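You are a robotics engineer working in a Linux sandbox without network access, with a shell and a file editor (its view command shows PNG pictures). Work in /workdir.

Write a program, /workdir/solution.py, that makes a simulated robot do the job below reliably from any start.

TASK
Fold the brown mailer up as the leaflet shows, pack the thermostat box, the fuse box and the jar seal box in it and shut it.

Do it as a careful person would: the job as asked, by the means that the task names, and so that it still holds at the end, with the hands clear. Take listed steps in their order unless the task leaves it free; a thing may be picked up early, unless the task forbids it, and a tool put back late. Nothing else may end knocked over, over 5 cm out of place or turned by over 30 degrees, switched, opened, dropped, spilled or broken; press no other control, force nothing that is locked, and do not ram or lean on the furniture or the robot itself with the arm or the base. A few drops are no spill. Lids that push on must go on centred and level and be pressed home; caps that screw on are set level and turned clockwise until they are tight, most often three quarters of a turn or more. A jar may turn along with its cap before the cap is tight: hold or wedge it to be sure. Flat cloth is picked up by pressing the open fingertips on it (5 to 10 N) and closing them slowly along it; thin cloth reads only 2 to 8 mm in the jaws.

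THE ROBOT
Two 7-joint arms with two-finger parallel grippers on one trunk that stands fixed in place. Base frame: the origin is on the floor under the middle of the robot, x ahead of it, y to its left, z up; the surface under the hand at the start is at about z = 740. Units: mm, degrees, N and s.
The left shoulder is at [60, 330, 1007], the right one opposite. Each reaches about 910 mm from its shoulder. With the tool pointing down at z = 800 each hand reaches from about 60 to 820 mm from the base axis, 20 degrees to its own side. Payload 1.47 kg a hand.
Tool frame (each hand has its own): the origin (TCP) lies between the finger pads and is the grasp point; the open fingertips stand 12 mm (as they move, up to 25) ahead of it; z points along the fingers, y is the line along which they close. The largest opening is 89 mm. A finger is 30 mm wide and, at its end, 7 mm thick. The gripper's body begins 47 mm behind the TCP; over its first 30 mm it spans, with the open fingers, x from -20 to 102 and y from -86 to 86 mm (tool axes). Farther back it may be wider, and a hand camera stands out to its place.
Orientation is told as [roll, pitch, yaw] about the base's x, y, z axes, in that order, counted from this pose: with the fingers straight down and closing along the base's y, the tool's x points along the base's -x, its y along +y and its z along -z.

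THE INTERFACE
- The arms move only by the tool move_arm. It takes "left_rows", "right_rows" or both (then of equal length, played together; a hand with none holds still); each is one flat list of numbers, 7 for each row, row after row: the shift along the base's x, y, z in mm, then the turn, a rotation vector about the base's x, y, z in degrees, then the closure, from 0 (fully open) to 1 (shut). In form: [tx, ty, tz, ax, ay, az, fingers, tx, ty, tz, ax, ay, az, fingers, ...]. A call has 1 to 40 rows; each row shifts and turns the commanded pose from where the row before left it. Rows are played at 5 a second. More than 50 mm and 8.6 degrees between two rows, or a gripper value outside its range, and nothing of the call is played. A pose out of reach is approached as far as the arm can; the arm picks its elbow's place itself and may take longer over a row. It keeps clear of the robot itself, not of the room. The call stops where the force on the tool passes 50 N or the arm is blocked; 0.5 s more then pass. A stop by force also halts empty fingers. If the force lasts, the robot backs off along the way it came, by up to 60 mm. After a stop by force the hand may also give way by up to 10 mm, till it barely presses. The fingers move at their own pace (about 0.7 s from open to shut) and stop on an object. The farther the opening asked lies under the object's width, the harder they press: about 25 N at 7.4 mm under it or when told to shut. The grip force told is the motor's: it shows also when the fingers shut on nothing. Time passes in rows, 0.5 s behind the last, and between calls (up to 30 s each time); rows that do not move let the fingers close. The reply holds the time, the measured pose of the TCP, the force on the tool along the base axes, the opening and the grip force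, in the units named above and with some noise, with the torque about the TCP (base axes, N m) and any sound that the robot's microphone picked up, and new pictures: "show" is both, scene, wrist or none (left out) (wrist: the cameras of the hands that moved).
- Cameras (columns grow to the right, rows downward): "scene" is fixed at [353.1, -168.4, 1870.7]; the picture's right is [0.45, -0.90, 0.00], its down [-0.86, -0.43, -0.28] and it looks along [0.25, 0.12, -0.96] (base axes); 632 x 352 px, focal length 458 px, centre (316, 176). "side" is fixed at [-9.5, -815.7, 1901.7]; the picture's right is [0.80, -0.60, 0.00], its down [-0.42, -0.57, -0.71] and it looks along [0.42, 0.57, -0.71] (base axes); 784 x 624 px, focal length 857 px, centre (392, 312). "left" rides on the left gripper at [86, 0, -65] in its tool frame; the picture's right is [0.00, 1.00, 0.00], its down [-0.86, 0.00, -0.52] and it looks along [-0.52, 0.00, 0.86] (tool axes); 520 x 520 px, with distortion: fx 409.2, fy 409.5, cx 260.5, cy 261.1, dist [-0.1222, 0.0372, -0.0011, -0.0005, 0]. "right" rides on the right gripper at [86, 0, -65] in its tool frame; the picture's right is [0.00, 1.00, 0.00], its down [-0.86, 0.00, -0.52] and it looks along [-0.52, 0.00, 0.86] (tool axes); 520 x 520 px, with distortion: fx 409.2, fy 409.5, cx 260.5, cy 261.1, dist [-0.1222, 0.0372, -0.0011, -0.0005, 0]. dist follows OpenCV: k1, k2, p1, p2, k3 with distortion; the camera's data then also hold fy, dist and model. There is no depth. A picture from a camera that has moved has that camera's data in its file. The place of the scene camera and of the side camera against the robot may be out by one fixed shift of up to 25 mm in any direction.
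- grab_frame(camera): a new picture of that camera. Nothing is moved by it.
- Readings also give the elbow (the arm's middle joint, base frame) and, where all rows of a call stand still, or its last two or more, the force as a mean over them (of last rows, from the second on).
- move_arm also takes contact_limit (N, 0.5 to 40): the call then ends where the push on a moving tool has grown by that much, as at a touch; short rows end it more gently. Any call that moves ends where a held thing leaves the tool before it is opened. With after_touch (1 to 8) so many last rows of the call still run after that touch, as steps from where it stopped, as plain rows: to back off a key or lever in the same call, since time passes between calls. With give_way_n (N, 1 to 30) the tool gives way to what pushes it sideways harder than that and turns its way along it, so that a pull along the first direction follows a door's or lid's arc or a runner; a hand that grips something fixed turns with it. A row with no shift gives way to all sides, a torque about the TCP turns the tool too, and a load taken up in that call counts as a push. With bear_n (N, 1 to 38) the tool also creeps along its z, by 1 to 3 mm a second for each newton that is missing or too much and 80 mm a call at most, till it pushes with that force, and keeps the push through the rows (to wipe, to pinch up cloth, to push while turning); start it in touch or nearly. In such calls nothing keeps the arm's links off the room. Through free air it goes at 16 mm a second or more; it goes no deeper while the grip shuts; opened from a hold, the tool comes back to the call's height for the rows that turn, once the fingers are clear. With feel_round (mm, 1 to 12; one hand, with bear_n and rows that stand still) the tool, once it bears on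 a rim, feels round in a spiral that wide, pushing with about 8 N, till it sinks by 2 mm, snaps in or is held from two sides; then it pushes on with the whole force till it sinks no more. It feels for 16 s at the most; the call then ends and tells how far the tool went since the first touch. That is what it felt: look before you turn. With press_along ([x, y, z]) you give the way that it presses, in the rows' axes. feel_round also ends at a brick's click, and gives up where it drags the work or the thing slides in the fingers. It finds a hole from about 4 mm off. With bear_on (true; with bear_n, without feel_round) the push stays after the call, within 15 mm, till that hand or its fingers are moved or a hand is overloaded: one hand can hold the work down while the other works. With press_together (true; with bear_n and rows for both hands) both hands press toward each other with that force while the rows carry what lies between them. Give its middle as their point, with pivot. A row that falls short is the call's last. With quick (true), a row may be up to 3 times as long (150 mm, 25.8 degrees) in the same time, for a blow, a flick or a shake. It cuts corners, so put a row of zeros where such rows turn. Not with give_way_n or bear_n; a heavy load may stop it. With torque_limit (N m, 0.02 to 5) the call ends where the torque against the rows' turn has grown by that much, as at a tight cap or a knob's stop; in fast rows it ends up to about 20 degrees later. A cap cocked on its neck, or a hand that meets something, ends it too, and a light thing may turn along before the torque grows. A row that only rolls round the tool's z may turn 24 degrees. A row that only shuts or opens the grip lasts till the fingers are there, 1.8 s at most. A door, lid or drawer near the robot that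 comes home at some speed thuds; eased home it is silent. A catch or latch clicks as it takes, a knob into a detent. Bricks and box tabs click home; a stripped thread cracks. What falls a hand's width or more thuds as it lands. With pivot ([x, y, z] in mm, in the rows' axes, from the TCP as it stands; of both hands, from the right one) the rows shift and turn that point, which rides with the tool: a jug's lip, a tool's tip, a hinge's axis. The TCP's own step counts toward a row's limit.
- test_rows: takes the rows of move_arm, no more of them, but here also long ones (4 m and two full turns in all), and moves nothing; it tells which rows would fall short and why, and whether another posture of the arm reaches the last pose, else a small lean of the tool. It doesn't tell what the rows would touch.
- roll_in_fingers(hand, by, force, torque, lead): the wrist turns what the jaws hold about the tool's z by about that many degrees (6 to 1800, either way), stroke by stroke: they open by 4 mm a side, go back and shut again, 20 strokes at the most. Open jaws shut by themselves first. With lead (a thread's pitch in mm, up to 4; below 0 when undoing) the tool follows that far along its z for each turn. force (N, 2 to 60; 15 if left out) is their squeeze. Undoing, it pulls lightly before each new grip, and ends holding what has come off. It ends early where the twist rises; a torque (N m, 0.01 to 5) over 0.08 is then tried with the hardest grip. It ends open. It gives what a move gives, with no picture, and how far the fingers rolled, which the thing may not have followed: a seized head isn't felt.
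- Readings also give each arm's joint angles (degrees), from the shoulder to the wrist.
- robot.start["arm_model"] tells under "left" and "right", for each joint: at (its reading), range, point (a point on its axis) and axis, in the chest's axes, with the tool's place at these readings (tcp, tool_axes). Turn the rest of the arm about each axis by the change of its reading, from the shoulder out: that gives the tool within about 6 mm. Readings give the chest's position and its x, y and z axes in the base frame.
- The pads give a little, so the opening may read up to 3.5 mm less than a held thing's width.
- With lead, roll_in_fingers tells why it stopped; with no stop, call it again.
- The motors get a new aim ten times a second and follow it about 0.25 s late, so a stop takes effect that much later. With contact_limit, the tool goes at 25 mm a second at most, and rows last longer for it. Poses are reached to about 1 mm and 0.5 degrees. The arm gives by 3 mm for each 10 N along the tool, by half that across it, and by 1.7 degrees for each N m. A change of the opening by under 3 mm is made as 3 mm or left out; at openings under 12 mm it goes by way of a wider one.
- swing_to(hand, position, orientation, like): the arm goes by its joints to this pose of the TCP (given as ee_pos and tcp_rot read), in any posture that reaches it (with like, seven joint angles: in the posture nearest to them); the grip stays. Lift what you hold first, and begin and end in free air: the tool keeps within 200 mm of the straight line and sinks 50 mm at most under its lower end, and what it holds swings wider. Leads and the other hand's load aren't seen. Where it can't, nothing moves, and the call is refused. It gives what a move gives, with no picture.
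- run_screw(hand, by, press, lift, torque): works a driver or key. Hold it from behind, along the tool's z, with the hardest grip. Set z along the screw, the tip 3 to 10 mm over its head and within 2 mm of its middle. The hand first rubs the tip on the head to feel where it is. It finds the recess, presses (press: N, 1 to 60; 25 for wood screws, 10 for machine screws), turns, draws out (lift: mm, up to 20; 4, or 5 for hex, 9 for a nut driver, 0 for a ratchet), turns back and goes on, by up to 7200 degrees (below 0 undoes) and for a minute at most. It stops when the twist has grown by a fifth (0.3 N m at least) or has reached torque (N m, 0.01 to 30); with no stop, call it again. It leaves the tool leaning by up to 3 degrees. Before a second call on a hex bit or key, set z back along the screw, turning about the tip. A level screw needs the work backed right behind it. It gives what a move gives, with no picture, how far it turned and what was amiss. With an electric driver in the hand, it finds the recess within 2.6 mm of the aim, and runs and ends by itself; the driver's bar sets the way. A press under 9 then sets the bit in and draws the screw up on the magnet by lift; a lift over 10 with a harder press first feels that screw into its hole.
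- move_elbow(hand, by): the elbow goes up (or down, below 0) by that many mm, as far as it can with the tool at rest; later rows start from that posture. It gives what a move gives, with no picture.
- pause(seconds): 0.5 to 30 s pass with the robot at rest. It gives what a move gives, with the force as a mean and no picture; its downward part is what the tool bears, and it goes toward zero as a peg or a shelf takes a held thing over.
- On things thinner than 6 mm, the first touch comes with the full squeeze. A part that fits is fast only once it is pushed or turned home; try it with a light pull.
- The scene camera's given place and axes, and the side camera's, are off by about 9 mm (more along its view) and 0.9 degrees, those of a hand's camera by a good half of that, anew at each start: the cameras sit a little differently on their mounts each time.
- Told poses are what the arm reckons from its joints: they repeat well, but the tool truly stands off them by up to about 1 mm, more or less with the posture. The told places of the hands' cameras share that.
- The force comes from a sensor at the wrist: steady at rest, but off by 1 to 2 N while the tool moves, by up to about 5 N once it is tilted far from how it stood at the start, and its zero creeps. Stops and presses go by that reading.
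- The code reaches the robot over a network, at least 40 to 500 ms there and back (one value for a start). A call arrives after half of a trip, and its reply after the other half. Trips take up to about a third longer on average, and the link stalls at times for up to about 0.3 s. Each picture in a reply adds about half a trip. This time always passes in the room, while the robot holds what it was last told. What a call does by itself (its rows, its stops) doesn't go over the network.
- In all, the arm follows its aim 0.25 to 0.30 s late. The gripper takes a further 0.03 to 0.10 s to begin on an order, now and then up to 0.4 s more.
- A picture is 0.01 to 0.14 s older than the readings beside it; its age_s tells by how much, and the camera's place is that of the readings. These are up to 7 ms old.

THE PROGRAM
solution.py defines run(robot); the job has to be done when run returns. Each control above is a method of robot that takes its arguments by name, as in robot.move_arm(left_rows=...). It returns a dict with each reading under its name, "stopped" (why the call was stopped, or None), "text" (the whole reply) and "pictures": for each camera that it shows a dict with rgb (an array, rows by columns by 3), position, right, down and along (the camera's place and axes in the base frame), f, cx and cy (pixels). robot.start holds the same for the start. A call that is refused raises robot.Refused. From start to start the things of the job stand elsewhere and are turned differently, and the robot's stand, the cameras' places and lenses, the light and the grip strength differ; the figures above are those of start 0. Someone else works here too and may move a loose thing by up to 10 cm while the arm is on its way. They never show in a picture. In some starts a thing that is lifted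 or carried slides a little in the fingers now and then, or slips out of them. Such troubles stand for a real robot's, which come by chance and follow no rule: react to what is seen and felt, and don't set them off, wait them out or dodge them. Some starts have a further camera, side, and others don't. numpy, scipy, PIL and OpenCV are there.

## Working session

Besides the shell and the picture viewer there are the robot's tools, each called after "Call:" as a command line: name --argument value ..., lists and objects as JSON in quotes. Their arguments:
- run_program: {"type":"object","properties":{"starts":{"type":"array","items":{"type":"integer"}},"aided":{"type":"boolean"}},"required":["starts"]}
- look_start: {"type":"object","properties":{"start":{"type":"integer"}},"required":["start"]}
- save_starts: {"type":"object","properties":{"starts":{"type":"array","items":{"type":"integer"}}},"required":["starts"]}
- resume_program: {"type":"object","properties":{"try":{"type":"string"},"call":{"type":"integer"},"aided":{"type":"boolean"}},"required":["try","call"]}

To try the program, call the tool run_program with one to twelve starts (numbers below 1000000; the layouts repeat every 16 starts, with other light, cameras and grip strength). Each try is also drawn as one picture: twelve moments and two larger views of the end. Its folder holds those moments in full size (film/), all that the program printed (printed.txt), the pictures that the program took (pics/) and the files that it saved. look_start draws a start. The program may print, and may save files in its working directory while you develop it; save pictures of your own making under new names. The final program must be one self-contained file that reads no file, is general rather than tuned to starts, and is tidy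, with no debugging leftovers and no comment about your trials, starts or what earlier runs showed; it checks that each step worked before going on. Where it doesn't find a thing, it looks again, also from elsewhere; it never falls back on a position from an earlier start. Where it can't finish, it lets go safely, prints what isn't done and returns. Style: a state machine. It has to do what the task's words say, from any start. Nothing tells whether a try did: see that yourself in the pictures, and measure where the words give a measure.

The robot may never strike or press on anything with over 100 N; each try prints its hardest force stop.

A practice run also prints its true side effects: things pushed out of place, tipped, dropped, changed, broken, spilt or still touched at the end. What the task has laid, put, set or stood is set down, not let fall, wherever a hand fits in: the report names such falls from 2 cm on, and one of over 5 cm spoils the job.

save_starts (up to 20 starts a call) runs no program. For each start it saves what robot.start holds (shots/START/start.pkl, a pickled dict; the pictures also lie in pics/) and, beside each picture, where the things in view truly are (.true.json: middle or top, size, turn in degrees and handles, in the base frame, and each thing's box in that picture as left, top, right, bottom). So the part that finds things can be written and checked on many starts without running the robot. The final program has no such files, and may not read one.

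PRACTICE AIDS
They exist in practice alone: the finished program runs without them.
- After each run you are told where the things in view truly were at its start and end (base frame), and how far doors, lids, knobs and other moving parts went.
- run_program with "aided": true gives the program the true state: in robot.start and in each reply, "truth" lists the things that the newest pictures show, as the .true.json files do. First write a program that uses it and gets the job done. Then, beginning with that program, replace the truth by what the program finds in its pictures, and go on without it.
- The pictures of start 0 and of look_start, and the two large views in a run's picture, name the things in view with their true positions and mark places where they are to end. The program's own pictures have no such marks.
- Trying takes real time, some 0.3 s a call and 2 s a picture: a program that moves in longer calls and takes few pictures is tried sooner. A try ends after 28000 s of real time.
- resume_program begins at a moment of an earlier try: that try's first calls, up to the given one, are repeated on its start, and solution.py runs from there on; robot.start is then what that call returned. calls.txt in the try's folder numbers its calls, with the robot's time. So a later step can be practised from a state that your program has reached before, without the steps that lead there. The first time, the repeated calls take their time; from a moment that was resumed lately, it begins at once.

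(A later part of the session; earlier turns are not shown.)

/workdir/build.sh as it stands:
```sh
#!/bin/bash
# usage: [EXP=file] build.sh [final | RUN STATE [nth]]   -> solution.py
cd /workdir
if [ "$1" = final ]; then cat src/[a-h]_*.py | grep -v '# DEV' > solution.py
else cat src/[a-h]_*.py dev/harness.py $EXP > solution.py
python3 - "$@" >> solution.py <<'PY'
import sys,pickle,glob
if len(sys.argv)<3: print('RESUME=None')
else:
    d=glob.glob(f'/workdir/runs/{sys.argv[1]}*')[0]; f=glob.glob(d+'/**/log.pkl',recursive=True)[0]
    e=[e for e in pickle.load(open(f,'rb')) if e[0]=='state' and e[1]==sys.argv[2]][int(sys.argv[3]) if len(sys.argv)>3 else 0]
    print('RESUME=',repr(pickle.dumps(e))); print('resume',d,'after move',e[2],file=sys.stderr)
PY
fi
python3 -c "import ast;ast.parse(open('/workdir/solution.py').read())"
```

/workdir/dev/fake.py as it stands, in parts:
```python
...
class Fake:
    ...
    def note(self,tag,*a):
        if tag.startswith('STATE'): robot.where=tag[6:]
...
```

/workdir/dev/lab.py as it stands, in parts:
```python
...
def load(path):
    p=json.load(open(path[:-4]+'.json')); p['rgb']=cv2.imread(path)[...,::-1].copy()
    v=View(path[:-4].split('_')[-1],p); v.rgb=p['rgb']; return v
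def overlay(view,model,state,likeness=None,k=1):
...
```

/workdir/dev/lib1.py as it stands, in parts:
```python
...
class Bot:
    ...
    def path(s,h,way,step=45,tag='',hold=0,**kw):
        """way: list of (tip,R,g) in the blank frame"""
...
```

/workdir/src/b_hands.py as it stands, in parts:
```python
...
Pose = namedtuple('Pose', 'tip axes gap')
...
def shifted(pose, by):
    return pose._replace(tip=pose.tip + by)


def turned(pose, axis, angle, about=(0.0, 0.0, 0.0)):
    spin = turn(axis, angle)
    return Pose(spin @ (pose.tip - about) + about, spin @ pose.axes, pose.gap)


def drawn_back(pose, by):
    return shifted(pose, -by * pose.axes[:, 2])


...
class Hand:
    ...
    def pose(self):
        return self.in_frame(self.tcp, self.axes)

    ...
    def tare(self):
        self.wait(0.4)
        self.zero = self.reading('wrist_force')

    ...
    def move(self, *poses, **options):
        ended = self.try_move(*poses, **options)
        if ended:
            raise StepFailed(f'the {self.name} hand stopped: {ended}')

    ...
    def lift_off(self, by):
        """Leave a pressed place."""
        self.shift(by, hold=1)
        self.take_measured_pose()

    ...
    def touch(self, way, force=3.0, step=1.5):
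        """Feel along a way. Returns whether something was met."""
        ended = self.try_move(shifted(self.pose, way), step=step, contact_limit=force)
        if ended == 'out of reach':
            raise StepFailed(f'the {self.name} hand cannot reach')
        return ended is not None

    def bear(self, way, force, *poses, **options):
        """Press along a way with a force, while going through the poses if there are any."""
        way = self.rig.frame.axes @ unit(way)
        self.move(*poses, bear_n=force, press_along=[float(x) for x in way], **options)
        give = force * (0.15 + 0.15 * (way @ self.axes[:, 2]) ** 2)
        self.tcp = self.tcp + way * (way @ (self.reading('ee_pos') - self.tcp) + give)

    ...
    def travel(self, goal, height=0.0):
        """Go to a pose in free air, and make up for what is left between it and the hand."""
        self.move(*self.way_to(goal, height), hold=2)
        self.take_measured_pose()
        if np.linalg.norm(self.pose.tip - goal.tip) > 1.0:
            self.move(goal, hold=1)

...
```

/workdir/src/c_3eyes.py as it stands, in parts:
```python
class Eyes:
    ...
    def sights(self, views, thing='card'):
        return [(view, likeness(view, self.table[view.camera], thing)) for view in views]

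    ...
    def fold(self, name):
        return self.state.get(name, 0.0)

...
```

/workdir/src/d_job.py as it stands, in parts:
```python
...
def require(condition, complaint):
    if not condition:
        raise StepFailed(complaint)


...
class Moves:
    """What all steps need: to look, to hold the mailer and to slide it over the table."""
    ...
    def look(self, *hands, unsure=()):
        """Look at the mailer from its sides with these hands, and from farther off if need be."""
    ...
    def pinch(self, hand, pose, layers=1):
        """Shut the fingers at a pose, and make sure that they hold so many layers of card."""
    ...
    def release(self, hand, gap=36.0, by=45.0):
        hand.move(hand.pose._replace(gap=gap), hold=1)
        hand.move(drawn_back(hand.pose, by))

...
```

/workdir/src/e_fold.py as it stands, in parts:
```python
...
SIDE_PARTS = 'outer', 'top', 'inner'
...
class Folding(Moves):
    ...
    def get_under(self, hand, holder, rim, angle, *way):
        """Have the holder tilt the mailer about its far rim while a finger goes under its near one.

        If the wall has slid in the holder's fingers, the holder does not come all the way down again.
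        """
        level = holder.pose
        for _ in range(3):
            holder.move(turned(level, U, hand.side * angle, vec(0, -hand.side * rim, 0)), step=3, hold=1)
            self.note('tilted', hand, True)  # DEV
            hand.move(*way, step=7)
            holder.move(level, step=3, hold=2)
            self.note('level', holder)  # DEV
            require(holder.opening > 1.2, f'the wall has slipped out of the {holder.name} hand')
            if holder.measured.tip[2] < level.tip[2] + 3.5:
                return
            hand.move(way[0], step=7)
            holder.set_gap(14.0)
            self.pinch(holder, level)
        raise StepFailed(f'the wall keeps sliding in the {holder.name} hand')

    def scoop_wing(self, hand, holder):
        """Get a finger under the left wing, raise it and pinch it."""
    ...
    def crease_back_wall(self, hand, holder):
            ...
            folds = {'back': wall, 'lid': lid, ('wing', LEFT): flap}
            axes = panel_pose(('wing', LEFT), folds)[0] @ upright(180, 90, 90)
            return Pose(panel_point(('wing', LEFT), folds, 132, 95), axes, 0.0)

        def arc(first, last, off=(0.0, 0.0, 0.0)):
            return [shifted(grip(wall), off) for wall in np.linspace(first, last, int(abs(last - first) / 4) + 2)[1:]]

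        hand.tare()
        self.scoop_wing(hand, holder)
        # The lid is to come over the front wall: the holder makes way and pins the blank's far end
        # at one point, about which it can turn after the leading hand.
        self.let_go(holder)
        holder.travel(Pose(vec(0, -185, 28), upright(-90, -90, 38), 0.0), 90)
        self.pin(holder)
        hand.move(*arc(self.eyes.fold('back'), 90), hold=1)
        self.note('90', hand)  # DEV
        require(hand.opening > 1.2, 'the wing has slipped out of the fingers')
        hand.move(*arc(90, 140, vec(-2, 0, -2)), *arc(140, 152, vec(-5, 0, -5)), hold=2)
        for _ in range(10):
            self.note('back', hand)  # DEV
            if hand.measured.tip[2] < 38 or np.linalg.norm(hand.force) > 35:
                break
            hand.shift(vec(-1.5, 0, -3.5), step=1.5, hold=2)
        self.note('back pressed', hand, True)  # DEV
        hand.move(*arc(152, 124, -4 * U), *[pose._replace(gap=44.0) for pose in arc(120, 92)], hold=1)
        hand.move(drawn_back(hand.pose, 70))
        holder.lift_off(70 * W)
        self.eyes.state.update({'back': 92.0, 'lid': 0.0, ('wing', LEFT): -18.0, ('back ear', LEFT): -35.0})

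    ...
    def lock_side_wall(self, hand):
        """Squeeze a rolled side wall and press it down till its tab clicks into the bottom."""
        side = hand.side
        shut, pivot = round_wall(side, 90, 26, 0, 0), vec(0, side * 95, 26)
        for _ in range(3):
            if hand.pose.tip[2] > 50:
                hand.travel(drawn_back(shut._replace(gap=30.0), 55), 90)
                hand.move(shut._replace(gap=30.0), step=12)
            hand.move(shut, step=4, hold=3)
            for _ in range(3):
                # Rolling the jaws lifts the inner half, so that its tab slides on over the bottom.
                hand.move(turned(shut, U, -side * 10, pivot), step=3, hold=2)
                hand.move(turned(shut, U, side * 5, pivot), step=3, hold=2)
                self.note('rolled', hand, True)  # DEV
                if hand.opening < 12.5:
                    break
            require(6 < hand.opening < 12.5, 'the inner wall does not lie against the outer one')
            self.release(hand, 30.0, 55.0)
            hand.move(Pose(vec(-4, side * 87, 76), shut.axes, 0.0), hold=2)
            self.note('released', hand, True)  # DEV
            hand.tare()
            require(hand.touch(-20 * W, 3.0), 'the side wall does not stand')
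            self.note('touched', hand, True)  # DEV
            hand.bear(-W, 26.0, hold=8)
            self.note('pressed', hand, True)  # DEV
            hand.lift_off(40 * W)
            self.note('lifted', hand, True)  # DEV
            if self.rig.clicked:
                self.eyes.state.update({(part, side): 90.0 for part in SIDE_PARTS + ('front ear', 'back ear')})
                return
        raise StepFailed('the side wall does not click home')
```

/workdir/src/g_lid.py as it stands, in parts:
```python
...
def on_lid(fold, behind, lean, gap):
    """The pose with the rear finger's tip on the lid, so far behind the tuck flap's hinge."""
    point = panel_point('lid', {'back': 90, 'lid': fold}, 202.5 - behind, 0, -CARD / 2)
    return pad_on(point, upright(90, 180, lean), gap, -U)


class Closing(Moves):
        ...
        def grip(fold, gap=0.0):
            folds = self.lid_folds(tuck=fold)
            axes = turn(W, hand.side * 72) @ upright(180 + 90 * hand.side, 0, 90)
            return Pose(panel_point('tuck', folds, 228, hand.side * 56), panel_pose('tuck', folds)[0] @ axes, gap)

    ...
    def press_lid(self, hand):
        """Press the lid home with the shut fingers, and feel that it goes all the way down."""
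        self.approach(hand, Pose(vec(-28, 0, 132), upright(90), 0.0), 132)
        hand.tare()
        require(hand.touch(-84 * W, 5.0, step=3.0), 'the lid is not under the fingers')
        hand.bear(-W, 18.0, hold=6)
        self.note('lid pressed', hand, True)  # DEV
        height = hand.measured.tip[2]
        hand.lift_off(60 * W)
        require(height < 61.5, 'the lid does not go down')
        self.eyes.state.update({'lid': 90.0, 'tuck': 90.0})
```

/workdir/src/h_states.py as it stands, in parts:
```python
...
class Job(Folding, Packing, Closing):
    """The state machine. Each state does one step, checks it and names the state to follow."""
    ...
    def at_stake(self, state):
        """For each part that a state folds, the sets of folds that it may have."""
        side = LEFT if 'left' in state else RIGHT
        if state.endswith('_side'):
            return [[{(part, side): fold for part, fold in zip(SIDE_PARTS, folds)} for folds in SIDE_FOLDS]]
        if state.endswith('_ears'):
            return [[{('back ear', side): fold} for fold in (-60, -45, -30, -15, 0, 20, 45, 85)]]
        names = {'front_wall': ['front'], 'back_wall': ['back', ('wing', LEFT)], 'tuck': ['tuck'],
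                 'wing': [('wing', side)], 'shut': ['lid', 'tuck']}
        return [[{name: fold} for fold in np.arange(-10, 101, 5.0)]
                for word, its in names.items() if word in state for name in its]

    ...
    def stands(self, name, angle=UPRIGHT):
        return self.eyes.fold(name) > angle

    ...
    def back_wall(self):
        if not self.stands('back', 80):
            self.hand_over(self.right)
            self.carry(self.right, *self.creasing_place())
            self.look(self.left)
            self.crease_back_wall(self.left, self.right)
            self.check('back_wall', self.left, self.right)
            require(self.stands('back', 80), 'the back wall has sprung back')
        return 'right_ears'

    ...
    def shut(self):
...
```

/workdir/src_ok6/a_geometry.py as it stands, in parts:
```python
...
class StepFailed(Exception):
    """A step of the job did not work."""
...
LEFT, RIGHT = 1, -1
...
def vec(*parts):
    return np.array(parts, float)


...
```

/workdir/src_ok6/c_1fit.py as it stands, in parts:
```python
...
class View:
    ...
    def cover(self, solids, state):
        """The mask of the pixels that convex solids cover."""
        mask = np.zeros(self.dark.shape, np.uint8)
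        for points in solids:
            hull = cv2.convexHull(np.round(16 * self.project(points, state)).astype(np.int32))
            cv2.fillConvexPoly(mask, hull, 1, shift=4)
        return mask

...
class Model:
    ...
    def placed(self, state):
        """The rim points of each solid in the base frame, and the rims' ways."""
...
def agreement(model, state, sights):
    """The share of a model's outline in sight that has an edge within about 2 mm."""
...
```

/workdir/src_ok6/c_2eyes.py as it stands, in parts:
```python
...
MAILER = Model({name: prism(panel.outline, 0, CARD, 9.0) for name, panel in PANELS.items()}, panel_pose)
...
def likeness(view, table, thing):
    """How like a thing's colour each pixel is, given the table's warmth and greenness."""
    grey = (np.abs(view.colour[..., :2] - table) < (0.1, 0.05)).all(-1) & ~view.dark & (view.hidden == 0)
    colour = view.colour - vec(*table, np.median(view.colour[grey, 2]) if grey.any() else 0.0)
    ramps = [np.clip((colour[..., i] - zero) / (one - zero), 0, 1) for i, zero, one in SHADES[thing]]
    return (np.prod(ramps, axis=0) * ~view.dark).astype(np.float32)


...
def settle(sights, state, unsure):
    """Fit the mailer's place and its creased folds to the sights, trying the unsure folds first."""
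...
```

Call:
resume_program --try "092_start200" --call 363 --aided true

```text
start 200: the program ran to its end; ended at 938 s after 56 calls; force stops 0; side effects: none; picture: runs/101_start200/film.png
truly, at the start (base frame, mm): brown mailer middle [583.0, 247.0, 741.0], turned -88.0 degrees; thermostat box middle [773.0, -192.0, 758.0], turned -116.0 degrees; brown mailer inside top [587.0, 248.0, 743.0], turned -88.0 degrees; fuse box middle [701.0, -157.0, 758.0], turned -116.0 degrees; jar seal box middle [629.0, -122.0, 758.0], turned -116.0 degrees; brown mailer front wall middle [505.0, 245.0, 741.0], turned to -0.0 degrees (shut 90.0, open 0.0); brown mailer left front ear middle [503.0, 356.0, 741.0], turned to -0.0 degrees (shut 90.0, open 0.0); brown mailer right front ear middle [510.0, 134.0, 741.0], turned to -0.0 degrees (shut 90.0, open 0.0); spares order board middle [697.0, -155.0, 745.0], turned -116.0 degrees; brown mailer right inner wall middle [589.0, 61.0, 741.0], turned to 0.0 degrees (shut 90.0, open 0.0); brown mailer left outer wall middle [579.0, 370.0, 741.0], turned to -0.0 degrees (shut 90.0, open 0.0); brown mailer right outer wall middle [587.0, 125.0, 741.0], turned to -0.0 degrees (shut 90.0, open 0.0); brown mailer left wall top middle [578.0, 402.0, 741.0], turned to -0.0 degrees (shut 90.0, open 0.0); brown mailer right wall top middle [588.0, 93.0, 741.0], turned to -0.0 degrees (shut 90.0, open 0.0); brown mailer left inner wall middle [577.0, 434.0, 741.0], turned to -0.0 degrees (shut 90.0, open 0.0); brown mailer back wall middle [661.0, 250.0, 741.0], turned to -0.0 degrees (shut 90.0, open 0.0)
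truly, at the end (base frame, mm): brown mailer middle [573.0, 111.0, 741.0], turned -84.0 degrees; thermostat box middle [575.0, 116.0, 751.0], turned -174.0 degrees; brown mailer inside top [577.0, 111.0, 743.0], turned -84.0 degrees; fuse box middle [570.0, 155.0, 751.0], turned -173.0 degrees; jar seal box middle [582.0, 72.0, 751.0], turned -173.0 degrees; brown mailer right wall top middle [582.0, 21.0, 799.0], turned to 93.0 degrees (shut 90.0, open 0.0); brown mailer left wall top middle [564.0, 200.0, 799.0], turned to 92.3 degrees (shut 90.0, open 0.0); brown mailer right outer wall middle [582.0, 18.0, 771.0], turned to 89.5 degrees (shut 90.0, open 0.0); brown mailer right lid wing middle [583.0, 29.0, 776.0], turned to 88.9 degrees (shut 90.0, open 0.0); brown mailer left outer wall middle [564.0, 204.0, 771.0], turned to 89.5 degrees (shut 90.0, open 0.0); brown mailer left lid wing middle [566.0, 192.0, 776.0], turned to 89.8 degrees (shut 90.0, open 0.0); brown mailer right inner wall middle [582.0, 25.0, 771.0], turned to 86.3 degrees (shut 90.0, open 0.0); brown mailer left inner wall middle [565.0, 197.0, 771.0], turned to 87.0 degrees (shut 90.0, open 0.0); brown mailer lid middle [573.0, 111.0, 797.0], turned to 91.3 degrees (shut 90.0, open 0.0); spares order board middle [697.0, -155.0, 745.0], turned -116.0 degrees; brown mailer front wall middle [524.0, 106.0, 770.0], turned to 89.1 degrees (shut 90.0, open 0.0)
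truly, parts that move: brown mailer front wall turns from 90 (shut) to 0 (open) degrees: -0 at the start, -0 to 89.6 on the way, 89.1 at the end; brown mailer left front ear turns from 90 (shut) to 0 (open) degrees: -0 at the start, -0 to 89.4 on the way, 89.4 at the end; brown mailer right front ear turns from 90 (shut) to 0 (open) degrees: -0 at the start, -0 to 89.4 on the way, 89.4 at the end; brown mailer right inner wall turns from 90 (shut) to 0 (open) degrees: 0 at the start, 0 to 86.3 on the way, 86.3 at the end; brown mailer left outer wall turns from 90 (shut) to 0 (open) degrees: -0 at the start, -0 to 89.5 on the way, 89.5 at the end; brown mailer right outer wall turns from 90 (shut) to 0 (open) degrees: -0 at the start, -0 to 89.6 on the way, 89.5 at the end; brown mailer left wall top turns from 90 (shut) to 0 (open) degrees: -0 at the start, -0 to 92.3 on the way, 92.3 at the end; brown mailer right wall top turns from 90 (shut) to 0 (open) degrees: -0 at the start, -0 to 94.3 on the way, 93 at the end
STATE shut t=822 #363 
    SWING right t=833 [ 11.3 -32.7  -1.3 153.1 -12.6  20.1  16.2] -> [ 10.8 -32.9  -0.8 153.2 -11.9  20.2  15.5] [ 0.1  0.  -0.1] None
    SWING right t=842 [ -15.    -5.     0.9  131.7   71.3   73.4 -123.3] -> [ -13.    -5.    -1.   131.7   71.2   73.3 -123.2] [ 0.   0.5 -0.2] None
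    see p1 slr [568.8 112.8   4.2] err [1.8 0.8 0.2] 0.89 eRF=85/89 eRB=85/89
    see p4 sl [569.6 111.6   5.1] err [ 2.6 -0.4  1.1] 0.96 eRB=85/89
tuck entered t=856 #381 l [ 42.9  -0.2 124.2] F [-1.4  0.1  3.7] gap 54.4 
tuck squeezed t=858 #382 l [ 43.2   0.2 126.8] F [ 0.4 -0.2 -0.7] gap 14.8 
66 t=866 #384 l [-15.8  -0.8  77. ] F [-0.2 -0.3  3. ] gap 38.0 
      true ([579.0, 113.0, 741.0], 5.0) B=91 F=90 LI=87 LID=63 LT=92 RI=86 RT=93 TK=107 eLF=89 wL=90 wR=88 
led in t=871 #387 l [-36.5  -0.7  70.9] F [0.9 0.1 3.8] gap 65.2 
      true ([572.0, 112.0, 741.0], 5.0) B=91 F=90 LI=87 LID=84 LT=92 RI=86 RT=93 TK=95 eLF=89 wL=90 wR=89 
fingers shut t=876 #389 l [-5.8  0.1 61.4] F [ 0.3 -0.5  2.1] gap 0.0 
      true ([570.0, 112.0, 741.0], 5.0) B=91 F=89 LI=87 LID=86 LT=92 RI=86 RO=90 RT=93 TK=93 wL=90 wR=89 
shut: TEST let go
STATE shut t=898 #398 
    see p9 slr [572.3 112.6   5.5] err [2.3 0.6 0.5] 0.89 TK=80/104 LID=99/68 eRB=85/89
    see p12 slr [572.2 112.5   5.5] err [2.2 0.5 0.5] 0.89 TK=80/104 LID=99/68 eRB=85/89 RO=84/90
    see p15 sl [572.6 111.5   5.6] err [ 2.6 -0.5  0.6] 0.89 TK=80/104 B=95/91 LID=99/68 eRF=84/89
lid pressed t=931 #413 l [-25.3  -1.5  55.2] F [-4.6  2.9 17.2] gap 0.0 
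      true ([573.0, 111.0, 741.0], 6.0) B=91 F=89 LID=92 LT=92 RI=86 RT=93 TK=88 eLF=89 eRF=89 wL=90 wR=89 
    see p18 slr [575.  111.4   5.7] err [ 2.   0.4 -0.3] 0.95 TK=90 LID=95/91 eRF=85/89
The mailer is folded, packed and shut.
```

```bash
cd /workdir && cat > /tmp/lid.py <<'E'
import sys; sys.path.insert(0,'/workdir/dev')
from lab import *
d=glob.glob('/workdir/runs/101_start200*')[0]; log=pickle.load(open(d+'/log.pkl','rb')); vs={}
files=sorted(f for f in glob.glob(d+'/pics/*.png') if not f.split('/')[-1].startswith('000'))
n=max(e[1] for e in log if e[0]=='view'); files=files[-n:]
for e in log:
    if e[0]=='view': vs[e[1]]=(files[e[1]-1],e[3])
    if e[0]=='follow' and e[1][0]==9:
        _,idx,state,unsure,_,table=e; sights=[]
        for i in idx:
            v=load(vs[i][0]); v.hidden=np.unpackbits(vs[i][1])[:v.dark.size].reshape(v.dark.shape); sights.append((v,likeness(v,table[v.camera],'card')))
        s,sh=settle(sights,state,unsure); print(state['lid'],s['lid'],s['tuck'],sh)
        votes=[(2*l-1)*(v.hidden==0) for v,l in sights]
        for lid in (50,60,70,80,90,100):
            t={**s,'lid':lid,'tuck':100}; so,_=MAILER.placed(t); print(lid,[int(vo[v.cover(so,t)>0].sum()) for (v,_),vo in zip(sights,votes)],round(agreement(MAILER,t,sights),2))
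        ims=[]
        for v,l in sights[1:]:
            ims+=[overlay(v,MAILER,s,l)[130:390,130:390],cv2.cvtColor((l*255).astype(np.uint8),8)[130:390,130:390]]
        cv2.imwrite('/tmp/o.png',np.hstack(ims))
E
python3 /tmp/lid.py
```

```text
1.6712487218891008 99.32632041645044 79.59728342677668 0.8903654485049833
50 [2680, 18311, 18187] 0.86
60 [2683, 18909, 18765] 0.9
70 [2683, 19426, 19166] 0.93
80 [2683, 19041, 18799] 0.89
90 [2683, 19029, 18781] 0.89
100 [2683, 19029, 18781] 0.89
```

View /tmp/o.png

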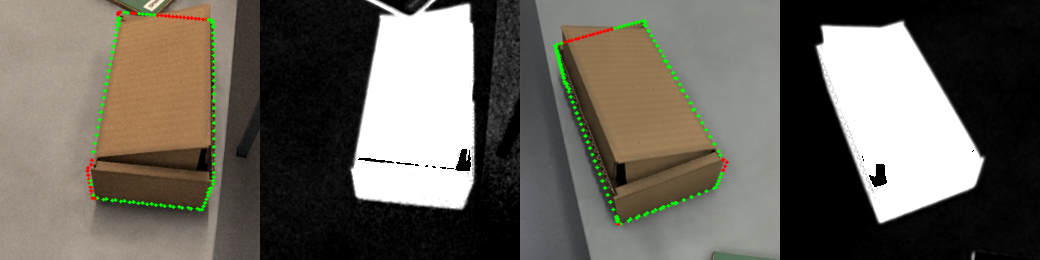

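```bash
cd /workdir && python3 - <<'E'
p='src/h_states.py'; s=open(p).read()
def rep(a,b):
    global s
    assert a in s,a; s=s.replace(a,b)
rep("""        names = {'front_wall': ['front'], 'back_wall': ['back', ('wing', LEFT)], 'tuck': ['tuck'],
                 'wing': [('wing', side)], 'shut': ['lid', 'tuck']}
""","""        if state == 'shut':
            flap_out = [{'lid': lid, 'tuck': tuck} for lid in np.arange(-10, 56, 5.0) for tuck in (65.0, 90.0)]
            return [flap_out + [{'lid': lid, 'tuck': 150 - lid * 2 / 3} for lid in np.arange(65, 91, 5.0)]]
        names = {'front_wall': ['front'], 'back_wall': ['back', ('wing', LEFT)], 'tuck': ['tuck'],
                 'wing': [('wing', side)]}
""")
open(p,'w').write(s)
E
cat > dev/exp.py <<'E'

VERBOSE=True
_run=Job.run
def run2(self,state):
    self.look(self.left,self.right,unsure=self.at_stake(state)); _run(self,state)
Job.run=run2
E
EXP=dev/exp.py ./build.sh 092_start201 shut 1
```

```text
resume /workdir/runs/092_start201 after move 429
```

Call:
resume_program --try "092_start201" --call 429 --aided true

```text
start 201: the program ran to its end; ended at 908 s after 23 calls; force stops 0; side effects: none; picture: runs/102_start201/film.png
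truly, at the start (base frame, mm): brown mailer middle [571.0, 224.0, 741.0], turned -92.0 degrees; thermostat box middle [732.0, 11.0, 758.0], turned -13.0 degrees; brown mailer inside top [575.0, 224.0, 743.0], turned -92.0 degrees; fuse box middle [714.0, -67.0, 758.0], turned -13.0 degrees; jar seal box middle [696.0, -145.0, 758.0], turned -13.0 degrees; brown mailer front wall middle [493.0, 226.0, 741.0], turned to 0.0 degrees (shut 90.0, open 0.0); brown mailer right front ear middle [491.0, 115.0, 741.0], turned to -0.0 degrees (shut 90.0, open 0.0); brown mailer left front ear middle [498.0, 337.0, 741.0], turned to -0.0 degrees (shut 90.0, open 0.0); brown mailer right outer wall middle [567.0, 101.0, 741.0], turned to -0.0 degrees (shut 90.0, open 0.0); brown mailer right wall top middle [566.0, 69.0, 741.0], turned to -0.0 degrees (shut 90.0, open 0.0); brown mailer left outer wall middle [575.0, 346.0, 741.0], turned to -0.0 degrees (shut 90.0, open 0.0); brown mailer right inner wall middle [565.0, 38.0, 741.0], turned to -0.0 degrees (shut 90.0, open 0.0); brown mailer back wall middle [649.0, 221.0, 741.0], turned to -0.0 degrees (shut 90.0, open 0.0); brown mailer left wall top middle [576.0, 379.0, 741.0], turned to -0.0 degrees (shut 90.0, open 0.0); brown mailer right back ear middle [644.0, 110.0, 741.0], turned to 0.0 degrees (shut 90.0, open 0.0); brown mailer left inner wall middle [577.0, 410.0, 741.0], turned to -0.0 degrees (shut 90.0, open 0.0)
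truly, at the end (base frame, mm): brown mailer middle [572.0, 113.0, 741.0], turned -85.0 degrees; thermostat box middle [574.0, 115.0, 751.0], turned 6.0 degrees; brown mailer inside top [576.0, 113.0, 743.0], turned -85.0 degrees; fuse box middle [570.0, 159.0, 751.0], turned 5.0 degrees; jar seal box middle [578.0, 67.0, 751.0], turned 7.0 degrees; brown mailer right wall top middle [579.0, 23.0, 799.0], turned to 92.8 degrees (shut 90.0, open 0.0); brown mailer left wall top middle [564.0, 203.0, 799.0], turned to 92.7 degrees (shut 90.0, open 0.0); brown mailer right front ear middle [551.0, 21.0, 769.0], turned to 89.4 degrees (shut 90.0, open 0.0); brown mailer right outer wall middle [579.0, 20.0, 771.0], turned to 89.5 degrees (shut 90.0, open 0.0); brown mailer left outer wall middle [564.0, 206.0, 771.0], turned to 89.5 degrees (shut 90.0, open 0.0); brown mailer right lid wing middle [579.0, 31.0, 776.0], turned to 88.9 degrees (shut 90.0, open 0.0); brown mailer left lid wing middle [566.0, 195.0, 776.0], turned to 88.9 degrees (shut 90.0, open 0.0); brown mailer right inner wall middle [578.0, 27.0, 771.0], turned to 86.5 degrees (shut 90.0, open 0.0); brown mailer left inner wall middle [565.0, 199.0, 771.0], turned to 86.6 degrees (shut 90.0, open 0.0); brown mailer left front ear middle [536.0, 201.0, 769.0], turned to 89.4 degrees (shut 90.0, open 0.0); brown mailer left back ear middle [591.0, 205.0, 769.0], turned to 89.4 degrees (shut 90.0, open 0.0)
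truly, parts that move: brown mailer front wall turns from 90 (shut) to 0 (open) degrees: 0 at the start, 0 to 149 on the way, 89.1 at the end; brown mailer right front ear turns from 90 (shut) to 0 (open) degrees: -0 at the start, -35 to 154.2 on the way, 89.4 at the end; brown mailer left front ear turns from 90 (shut) to 0 (open) degrees: -0 at the start, -35 to 157.6 on the way, 89.4 at the end; brown mailer right outer wall turns from 90 (shut) to 0 (open) degrees: -0 at the start, -2 to 90.4 on the way, 89.5 at the end; brown mailer right wall top turns from 90 (shut) to 0 (open) degrees: -0 at the start, -0.1 to 97.4 on the way, 92.8 at the end; brown mailer left outer wall turns from 90 (shut) to 0 (open) degrees: -0 at the start, -0 to 90.4 on the way, 89.5 at the end; brown mailer right inner wall turns from 90 (shut) to 0 (open) degrees: -0 at the start, -0 to 109.3 on the way, 86.5 at the end; brown mailer back wall turns from 90 (shut) to 0 (open) degrees: -0 at the start, -0 to 160.6 on the way, 91.3 at the end
    see p1 slr [570.5 112.4   4.9] err [ 0.5 -1.6 -0.1] 0.97 TK=88 LID=88 wR=85/89 wL=85/89
STATE shut t=882 #434 
    see p4 slr [570.4 112.5   4.7] err [ 0.4 -1.5 -0.3] 0.98 wR=85/89 wL=85/89
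    see p7 sl [570.1 112.9   4.9] err [ 0.1 -1.1 -0.1] 0.98 wR=85/89 wL=85/89
lid pressed t=903 #446 l [-26.7  -1.   56.9] F [-6.7  2.9 17.9] gap 0.0 
      true ([572.0, 113.0, 741.0], 5.0) B=91 F=89 LI=87 LID=92 LT=93 RI=86 RT=93 TK=88 eRF=89 wL=89 wR=89 
    see p10 slr [572.3 111.9   4.7] err [ 0.3 -1.1 -0.3] 0.98 TK=88 LID=88 wR=85/89 wL=85/89
The mailer is folded, packed and shut.
```

```bash
cd /workdir && cat > dev/exp.py <<'E'

VERBOSE=True
_n0=Moves.note; N=[0]
def _n1(self,tag,hand=None,show=False):
    _n0(self,tag,hand,show or tag.startswith('tuck'))
    if tag=='66' and not N[0]:
        N[0]=1; hand.move(on_lid(50,30,40,50.),on_lid(30,30,30,60.),step=5); hand.move(drawn_back(hand.pose,70))
        hand.travel(shifted(on_lid(25,40,-20,0.),vec(25,0,10)),190); hand.move(*[on_lid(l,40,-20+l/5,0.) for l in range(25,94,4)],step=5,hold=2)
        _n0(self,'forced',hand,True); hand.lift_off(vec(30,0,70)); raise StepFailed('TEST flap out')
Moves.note=_n1
E
EXP=dev/exp.py ./build.sh 092_start200 shut
```

```text
resume /workdir/runs/092_start200 after move 363
```

Call:
resume_program --try "092_start200" --call 363 --aided true

```text
start 200: the program ran to its end; ended at 1010 s after 93 calls; force stops 0; side effects: none; picture: runs/103_start200/film.png
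truly, at the start (base frame, mm): brown mailer middle [583.0, 247.0, 741.0], turned -88.0 degrees; thermostat box middle [773.0, -192.0, 758.0], turned -116.0 degrees; brown mailer inside top [587.0, 248.0, 743.0], turned -88.0 degrees; fuse box middle [701.0, -157.0, 758.0], turned -116.0 degrees; jar seal box middle [629.0, -122.0, 758.0], turned -116.0 degrees; brown mailer front wall middle [505.0, 245.0, 741.0], turned to -0.0 degrees (shut 90.0, open 0.0); brown mailer left front ear middle [503.0, 356.0, 741.0], turned to -0.0 degrees (shut 90.0, open 0.0); brown mailer right front ear middle [510.0, 134.0, 741.0], turned to -0.0 degrees (shut 90.0, open 0.0); spares order board middle [697.0, -155.0, 745.0], turned -116.0 degrees; brown mailer right inner wall middle [589.0, 61.0, 741.0], turned to 0.0 degrees (shut 90.0, open 0.0); brown mailer left outer wall middle [579.0, 370.0, 741.0], turned to -0.0 degrees (shut 90.0, open 0.0); brown mailer right outer wall middle [587.0, 125.0, 741.0], turned to -0.0 degrees (shut 90.0, open 0.0); brown mailer left wall top middle [578.0, 402.0, 741.0], turned to -0.0 degrees (shut 90.0, open 0.0); brown mailer right wall top middle [588.0, 93.0, 741.0], turned to -0.0 degrees (shut 90.0, open 0.0); brown mailer left inner wall middle [577.0, 434.0, 741.0], turned to -0.0 degrees (shut 90.0, open 0.0); brown mailer back wall middle [661.0, 250.0, 741.0], turned to -0.0 degrees (shut 90.0, open 0.0)
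truly, at the end (base frame, mm): brown mailer middle [571.0, 108.0, 741.0], turned -85.0 degrees; thermostat box middle [571.0, 114.0, 751.0], turned -176.0 degrees; brown mailer inside top [575.0, 109.0, 743.0], turned -85.0 degrees; fuse box middle [567.0, 155.0, 751.0], turned -175.0 degrees; jar seal box middle [577.0, 68.0, 751.0], turned -174.0 degrees; brown mailer right wall top middle [579.0, 18.0, 799.0], turned to 93.0 degrees (shut 90.0, open 0.0); brown mailer left wall top middle [564.0, 198.0, 799.0], turned to 92.3 degrees (shut 90.0, open 0.0); brown mailer right outer wall middle [579.0, 15.0, 771.0], turned to 89.5 degrees (shut 90.0, open 0.0); brown mailer right lid wing middle [579.0, 26.0, 776.0], turned to 88.9 degrees (shut 90.0, open 0.0); brown mailer right inner wall middle [578.0, 22.0, 771.0], turned to 86.3 degrees (shut 90.0, open 0.0); brown mailer left outer wall middle [564.0, 202.0, 771.0], turned to 89.5 degrees (shut 90.0, open 0.0); brown mailer left lid wing middle [566.0, 190.0, 776.0], turned to 89.8 degrees (shut 90.0, open 0.0); brown mailer left inner wall middle [564.0, 195.0, 771.0], turned to 87.0 degrees (shut 90.0, open 0.0); brown mailer lid middle [571.0, 108.0, 797.0], turned to 91.2 degrees (shut 90.0, open 0.0); spares order board middle [697.0, -155.0, 745.0], turned -116.0 degrees; brown mailer front wall middle [522.0, 104.0, 770.0], turned to 89.1 degrees (shut 90.0, open 0.0)
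truly, parts that move: brown mailer front wall turns from 90 (shut) to 0 (open) degrees: -0 at the start, -0 to 90.8 on the way, 89.1 at the end; brown mailer left front ear turns from 90 (shut) to 0 (open) degrees: -0 at the start, -0 to 89.4 on the way, 89.4 at the end; brown mailer right front ear turns from 90 (shut) to 0 (open) degrees: -0 at the start, -0 to 89.4 on the way, 89.4 at the end; brown mailer right inner wall turns from 90 (shut) to 0 (open) degrees: 0 at the start, 0 to 86.3 on the way, 86.3 at the end; brown mailer left outer wall turns from 90 (shut) to 0 (open) degrees: -0 at the start, -0 to 89.5 on the way, 89.5 at the end; brown mailer right outer wall turns from 90 (shut) to 0 (open) degrees: -0 at the start, -0 to 89.9 on the way, 89.5 at the end; brown mailer left wall top turns from 90 (shut) to 0 (open) degrees: -0 at the start, -0 to 92.3 on the way, 92.3 at the end; brown mailer right wall top turns from 90 (shut) to 0 (open) degrees: -0 at the start, -0 to 94.3 on the way, 93 at the end
.8] gap 16.0 
      true ([579.0, 113.0, 743.0], 5.0) B=90 F=90 LID=3 LT=92 RI=86 RT=93 TK=153 eLB=89 eRB=89 wL=90 wR=88 
66 t=867 #386 l [-16.3  -1.   76.8] F [ 0.1 -0.   3.3] gap 38.4 
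      true ([578.0, 112.0, 741.0], 5.0) B=91 F=90 LI=87 LID=63 LT=92 RI=86 RT=93 TK=107 eLF=89 wL=90 wR=88 
forced t=880 #391 l [-6.   0.2 63.2] F [-2.7  1.   9.2] gap 0.0 
      true ([567.0, 109.0, 741.0], 4.0) B=91 F=91 LI=87 LID=84 LO=90 LT=92 RI=86 RT=93 TK=62 wL=90 wR=89 
shut: TEST flap out
STATE shut t=902 #399 
    SWING left t=914 [ -11.5   23.7  -37.2   98.1   61.7  110.9 -134.6] -> [ -10.2   24.1  -39.    98.2   62.3  111.3 -134.8] [ 0.1  0.5 -0.9] None
    see p10 slr [568.  109.9   4.7] err [1.  0.9 0.7] 0.95 TK=66 LID=45
    see p13 slr [568.1 109.9   4.6] err [1.1 0.9 0.6] 0.94 
pin t=942 #418 r [ 22.2 -86.5  61.9] F [ 0.1 -0.3 23.4] gap 0.0 
    see p16 sl [569.1 112.9   4.9] err [ 0.1  1.9 -0.1] 0.97 eRF=85/89
tuck entered t=952 #424 l [ -1.6  -1.6 100.5] F [-2.  -1.1  0.7] gap 54.4 
      true ([569.0, 111.0, 741.0], 5.0) B=89 F=91 LID=52 LT=92 RI=86 RO=90 RT=93 TK=135 eRF=89 wL=90 wR=89 
tuck squeezed t=955 #426 l [ -4.5  -0.4 103.1] F [ 1.8 -0.2 -1.8] gap 14.8 
      true ([569.0, 111.0, 742.0], 5.0) B=91 F=91 LID=45 LT=92 RI=86 RO=90 RT=93 TK=156 eRF=89 wL=90 wR=89 
66 t=964 #429 l [-16.   -1.5  77. ] F [-1.  -1.9  2.2] gap 37.6 
      true ([569.0, 111.0, 741.0], 5.0) B=90 F=91 LID=66 LT=92 RI=86 RO=90 RT=93 TK=123 eRF=89 wL=90 wR=88 
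led in t=970 #433 l [-35.4  -1.   72.1] F [0.9 0.2 4.4] gap 64.8 
      true ([569.0, 109.0, 741.0], 5.0) B=91 F=89 LID=88 LO=90 LT=92 RI=86 RT=93 TK=92 eRF=89 wL=90 wR=89 
fingers shut t=974 #435 l [-5.7 -0.5 62.1] F [ 0.1 -0.4  0.5] gap 0.0 
      true ([569.0, 109.0, 741.0], 5.0) B=91 F=89 LID=91 LO=90 LT=92 RI=86 RT=93 TK=89 eRF=89 wL=90 wR=89 
borne t=977 #437 l [-4.  -1.7 60.8] F [-6.5  2.2 20.8] gap 0.0 
      true ([571.0, 109.0, 741.0], 5.0) B=91 F=89 LID=92 LO=90 LT=92 RI=86 RT=93 TK=88 eRF=89 wL=90 wR=89 
    see p24 sl [571.6 109.2   5. ] err [ 1.6  0.2 -0. ] 0.93 eRF=85/89
lid pressed t=991 #446 l [-26.4  -0.6  59.7] F [-5.   3.  16.7] gap 0.0 
      true ([572.0, 108.0, 741.0], 5.0) B=91 F=89 LI=87 LID=92 LO=90 LT=92 RI=86 RT=93 TK=88 wL=90 wR=89 
    SWING left t=1002 [ -11.5   23.9  -36.7   97.5   61.7  110.7 -134.4] -> [ -10.9   24.2  -37.5   97.4   62.1  111.  -134.8] [ 0.2 -0.1  0.2] None
    see p27 slr [572.8 109.1   4.8] err [ 1.8  1.1 -0.2] 0.96 TK=89 LID=89
The mailer is folded, packed and shut.
```

```bash
cd /workdir; for d in runs/092_start* runs/091_start* runs/086_start*; do echo -n "$(grep -c ^touched $d/full.txt)/$(grep -c ^rolled $d/full.txt) "; done; echo
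python3 - <<'E'
p='src/e_fold.py'; s=open(p).read()
def rep(a,b):
    global s
    assert a in s,a; s=s.replace(a,b)
rep("""        self.scoop_wing(hand, holder)
""","""        first = self.eyes.fold('back')
        if first > 55:
            hand.travel(drawn_back(grip(first)._replace(gap=60.0), 60), 100)
            hand.move(grip(first)._replace(gap=60.0), step=10)
            self.pinch(hand, grip(first))
        else:
            self.scoop_wing(hand, holder)
""")
rep("hand.move(*arc(self.eyes.fold('back'), 90), hold=1)","hand.move(*arc(first, 90), hold=1)")
i=s.index("        for _ in range(3):\n            if hand.pose.tip[2] > 50:")
s=s[:i]+'''        if hand.pose.tip[2] > 50:
            hand.travel(drawn_back(shut._replace(gap=30.0), 55), 90)
            require(not hand.touch(shut.tip - hand.pose.tip, 8.0, step=4.0), 'the fingers do not get round the wall')
        hand.move(shut, step=4, hold=3)
        for _ in range(3):
            # Rolling the jaws lifts the inner half, so that its tab slides on over the bottom.
            hand.move(turned(shut, U, -side * 10, pivot), step=3, hold=2)
            hand.move(turned(shut, U, side * 5, pivot), step=3, hold=2)
            self.note('rolled', hand, True)  # DEV
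            if hand.opening < 12.5:
                break
        require(6 < hand.opening < 12.5, 'the inner wall does not lie against the outer one')
        self.release(hand, 30.0, 55.0)
        hand.move(Pose(vec(-4, side * 87, 76), shut.axes, 0.0), hold=2)
        hand.tare()
        require(hand.touch(-20 * W, 3.0), 'the side wall does not stand')
        self.note('touched', hand, True)  # DEV
        hand.bear(-W, 26.0, hold=8)
        self.note('pressed', hand, True)  # DEV
        hand.lift_off(40 * W)
        require(self.rig.clicked, 'the side wall does not click home')
        self.eyes.state.update({(part, side): 90.0 for part in SIDE_PARTS + ('front ear', 'back ear')})
'''
open(p,'w').write(s)
p='src/h_states.py'; s=open(p).read()
rep("if not self.stands('back', 80):","if not self.stands('back', 85):")
rep("require(self.stands('back', 80),","require(self.stands('back', 85),")
open(p,'w').write(s)
p='src/g_lid.py'; s=open(p).read()
rep("height < 61.5","height < 62.5")
open(p,'w').write(s)
E
cat > dev/exp.py <<'E'

VERBOSE=True
Job.right_ears=lambda s:'done'
_run=Job.run
def run2(self,state):
    _run(self,'back_wall')
Job.run=run2
E
EXP=dev/exp.py ./build.sh 092_start198 right_ears
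```

```text
2/13 2/2 2/2 5/5 2/2 2/2 2/2 2/2 2/2 2/2 2/2 2/2 2/2 2/2 2/3 2/2 2/2 2/2 2/2 2/2 resume /workdir/runs/092_start198 after move 114
```

Call:
resume_program --try "092_start198" --call 114 --aided true

```text
start 198: the program ran to its end; ended at 308 s after 47 calls; force stops 0; side effects: none; picture: runs/104_start198/film.png
truly, at the start (base frame, mm): brown mailer middle [574.0, 190.0, 741.0], turned -65.0 degrees; thermostat box middle [534.0, -219.0, 758.0], turned 122.0 degrees; brown mailer inside top [577.0, 191.0, 743.0], turned -65.0 degrees; fuse box middle [602.0, -176.0, 758.0], turned 122.0 degrees; jar seal box middle [670.0, -134.0, 758.0], turned 122.0 degrees; brown mailer left front ear middle [458.0, 258.0, 741.0], turned to -0.0 degrees (shut 90.0, open 0.0); brown mailer front wall middle [503.0, 157.0, 741.0], turned to 0.0 degrees (shut 90.0, open 0.0); brown mailer left outer wall middle [522.0, 301.0, 741.0], turned to -0.0 degrees (shut 90.0, open 0.0); brown mailer left wall top middle [509.0, 330.0, 741.0], turned to -0.0 degrees (shut 90.0, open 0.0); brown mailer left inner wall middle [495.0, 359.0, 741.0], turned to -0.0 degrees (shut 90.0, open 0.0); brown mailer left back ear middle [596.0, 323.0, 741.0], turned to 0.0 degrees (shut 90.0, open 0.0); brown mailer right front ear middle [551.0, 57.0, 741.0], turned to -0.0 degrees (shut 90.0, open 0.0); brown mailer back wall middle [645.0, 223.0, 741.0], turned to -0.0 degrees (shut 90.0, open 0.0); brown mailer right outer wall middle [626.0, 79.0, 741.0], turned to -0.0 degrees (shut 90.0, open 0.0); brown mailer left lid wing middle [670.0, 348.0, 741.0], turned to 0.0 degrees (shut 90.0, open 0.0); brown mailer right wall top middle [639.0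, 49.0, 741.0], turned to -0.0 degrees (shut 90.0, open 0.0)
truly, at the end (base frame, mm): brown mailer middle [559.0, 204.0, 742.0], turned -66.0 degrees; thermostat box middle [534.0, -219.0, 758.0], turned 122.0 degrees; brown mailer inside top [563.0, 205.0, 743.0], turned -66.0 degrees; fuse box middle [602.0, -176.0, 758.0], turned 122.0 degrees; jar seal box middle [670.0, -134.0, 758.0], turned 122.0 degrees; brown mailer left lid wing middle [556.0, 313.0, 847.0], turned to -22.0 degrees (shut 90.0, open 0.0); brown mailer right lid wing middle [633.0, 124.0, 846.0], turned to 0.5 degrees (shut 90.0, open 0.0); brown mailer tuck flap middle [582.0, 214.0, 918.0], turned to -0.0 degrees (shut 90.0, open 0.0); brown mailer right front ear middle [547.0, 77.0, 766.0], turned to -15.7 degrees (shut 90.0, open 0.0); brown mailer left inner wall middle [483.0, 374.0, 742.0], turned to -0.0 degrees (shut 90.0, open 0.0); brown mailer left back ear middle [570.0, 324.0, 771.0], turned to -42.6 degrees (shut 90.0, open 0.0); brown mailer left wall top middle [496.0, 345.0, 742.0], turned to -0.0 degrees (shut 90.0, open 0.0); brown mailer right inner wall middle [636.0, 34.0, 742.0], turned to 0.2 degrees (shut 90.0, open 0.0); brown mailer left front ear middle [457.0, 279.0, 766.0], turned to -15.7 degrees (shut 90.0, open 0.0); brown mailer right wall top middle [623.0, 62.0, 742.0], turned to -0.2 degrees (shut 90.0, open 0.0); brown mailer lid middle [591.0, 218.0, 846.0], turned to -0.6 degrees (shut 90.0, open 0.0)
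truly, parts that move: brown mailer left front ear turns from 90 (shut) to 0 (open) degrees: -0 at the start, -15.7 to -0 on the way, -15.7 at the end; brown mailer front wall turns from 90 (shut) to 0 (open) degrees: 0 at the start, 0 to 88.7 on the way, 72.2 at the end; brown mailer left outer wall turns from 90 (shut) to 0 (open) degrees: -0 at the start, -0 to 2.1 on the way, 0.4 at the end; brown mailer left wall top turns from 90 (shut) to 0 (open) degrees: -0 at the start, -0 to -0 on the way, -0 at the end; brown mailer left inner wall turns from 90 (shut) to 0 (open) degrees: -0 at the start, -0 to -0 on the way, -0 at the end; brown mailer left back ear turns from 90 (shut) to 0 (open) degrees: 0 at the start, -78.8 to 0 on the way, -42.6 at the end; brown mailer right front ear turns from 90 (shut) to 0 (open) degrees: -0 at the start, -15.7 to -0 on the way, -15.7 at the end; brown mailer back wall turns from 90 (shut) to 0 (open) degrees: -0 at the start, -0 to 98.3 on the way, 98.3 at the end
STATE back_wall t=227 #114 
    see p1 sr [542.7 205.9  23. ] err [-1.3  0.9  0. ] 0.91 
pinch t=239 #120 r [-52.5 -29.7  30.9] F [0.  0.5 0.2] gap 2.7 
    see p3 sl [556.5 202.9  19.4] err [-0.5 -0.1 -0.6] 0.86 
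pinch t=249 #128 l [58.7 93.3 84. ] F [-1.6 -2.2 -0.2] gap 3.1 
pin t=272 #140 r [   2.2 -185.    12.1] F [ 2.1  0.5 20.7] gap 0.0 
90 t=273 #141 l [46.7 94.6 84.6] F [ 0.3  0.1 -0.9] gap 3.1 
back t=278 #142 l [-13.3  89.2  56. ] F [ 6.3 -2.8 15.6] gap 3.1 
back t=279 #143 l [-15.2  88.8  52.9] F [ 5.4 -2.8 17.6] gap 3.1 
back t=281 #144 l [-17.2  88.2  50.2] F [ 4.8 -2.6 20. ] gap 3.1 
back t=282 #145 l [-18.9  87.7  47.1] F [ 5.  -3.9 17.4] gap 3.1 
back t=284 #146 l [-21.1  87.6  41.3] F [ 4.8 -3.8 15.6] gap 3.1 
back t=286 #147 l [-21.9  87.3  39.8] F [ 5.1 -4.4 20.1] gap 3.1 
back t=287 #148 l [-22.2  87.1  38.8] F [ 4.6 -2.6 25.6] gap 3.1 
back t=289 #149 l [-23.1  86.8  37.8] F [ 5.5 -1.5 31.8] gap 3.7 
back pressed t=289 #149 l [-23.1  86.8  37.8] F [ 5.5 -1.5 31.8] gap 3.7 
      true ([563.0, 205.0, 741.0], 23.0) eLB=-79 eLF=-16 eRF=-16 wL=-42 
    SWING left t=303 [  -8.2   13.3  -54.6  113.4   56.8  108.5 -138.3] -> [ -11.    12.7  -51.5  113.4   56.4  107.9 -137.8] [-0.1  0.4  0. ] None
    see p6 slr [558.  203.8  23.8] err [-1.  -0.2 -0.2] 0.84 B=98 eLF=-1/-16 wL=-20
STATE right_ears t=308 #161 
The mailer is folded, packed and shut.
```

```bash
cd /workdir && sed -i 's/np.linalg.norm(hand.force) > 35:/np.linalg.norm(hand.force) > 32:/' src/e_fold.py && ./build.sh && python3 dev/fake.py 0 9 2>&1 | tail -5; rm -rf src_ok7; cp -r src src_ok7; ./build.sh
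```

```text
   ear back [0. 0. 0.]
   ear front [0. 0. 0.]
The mailer is folded, packed and shut.
9 t 782 places [517 200  12] [550 285   3] [535 205  15] [570 115   3] [('jar ', 12, True), ('fuse', 12, True), ('ther', 18, False), ('ther', 12, True)]
     ('back_wall', 'left') 0 3 [ -11.   46.  -23.  111.   77.  108. -175.] [513. 328. 822.]
```

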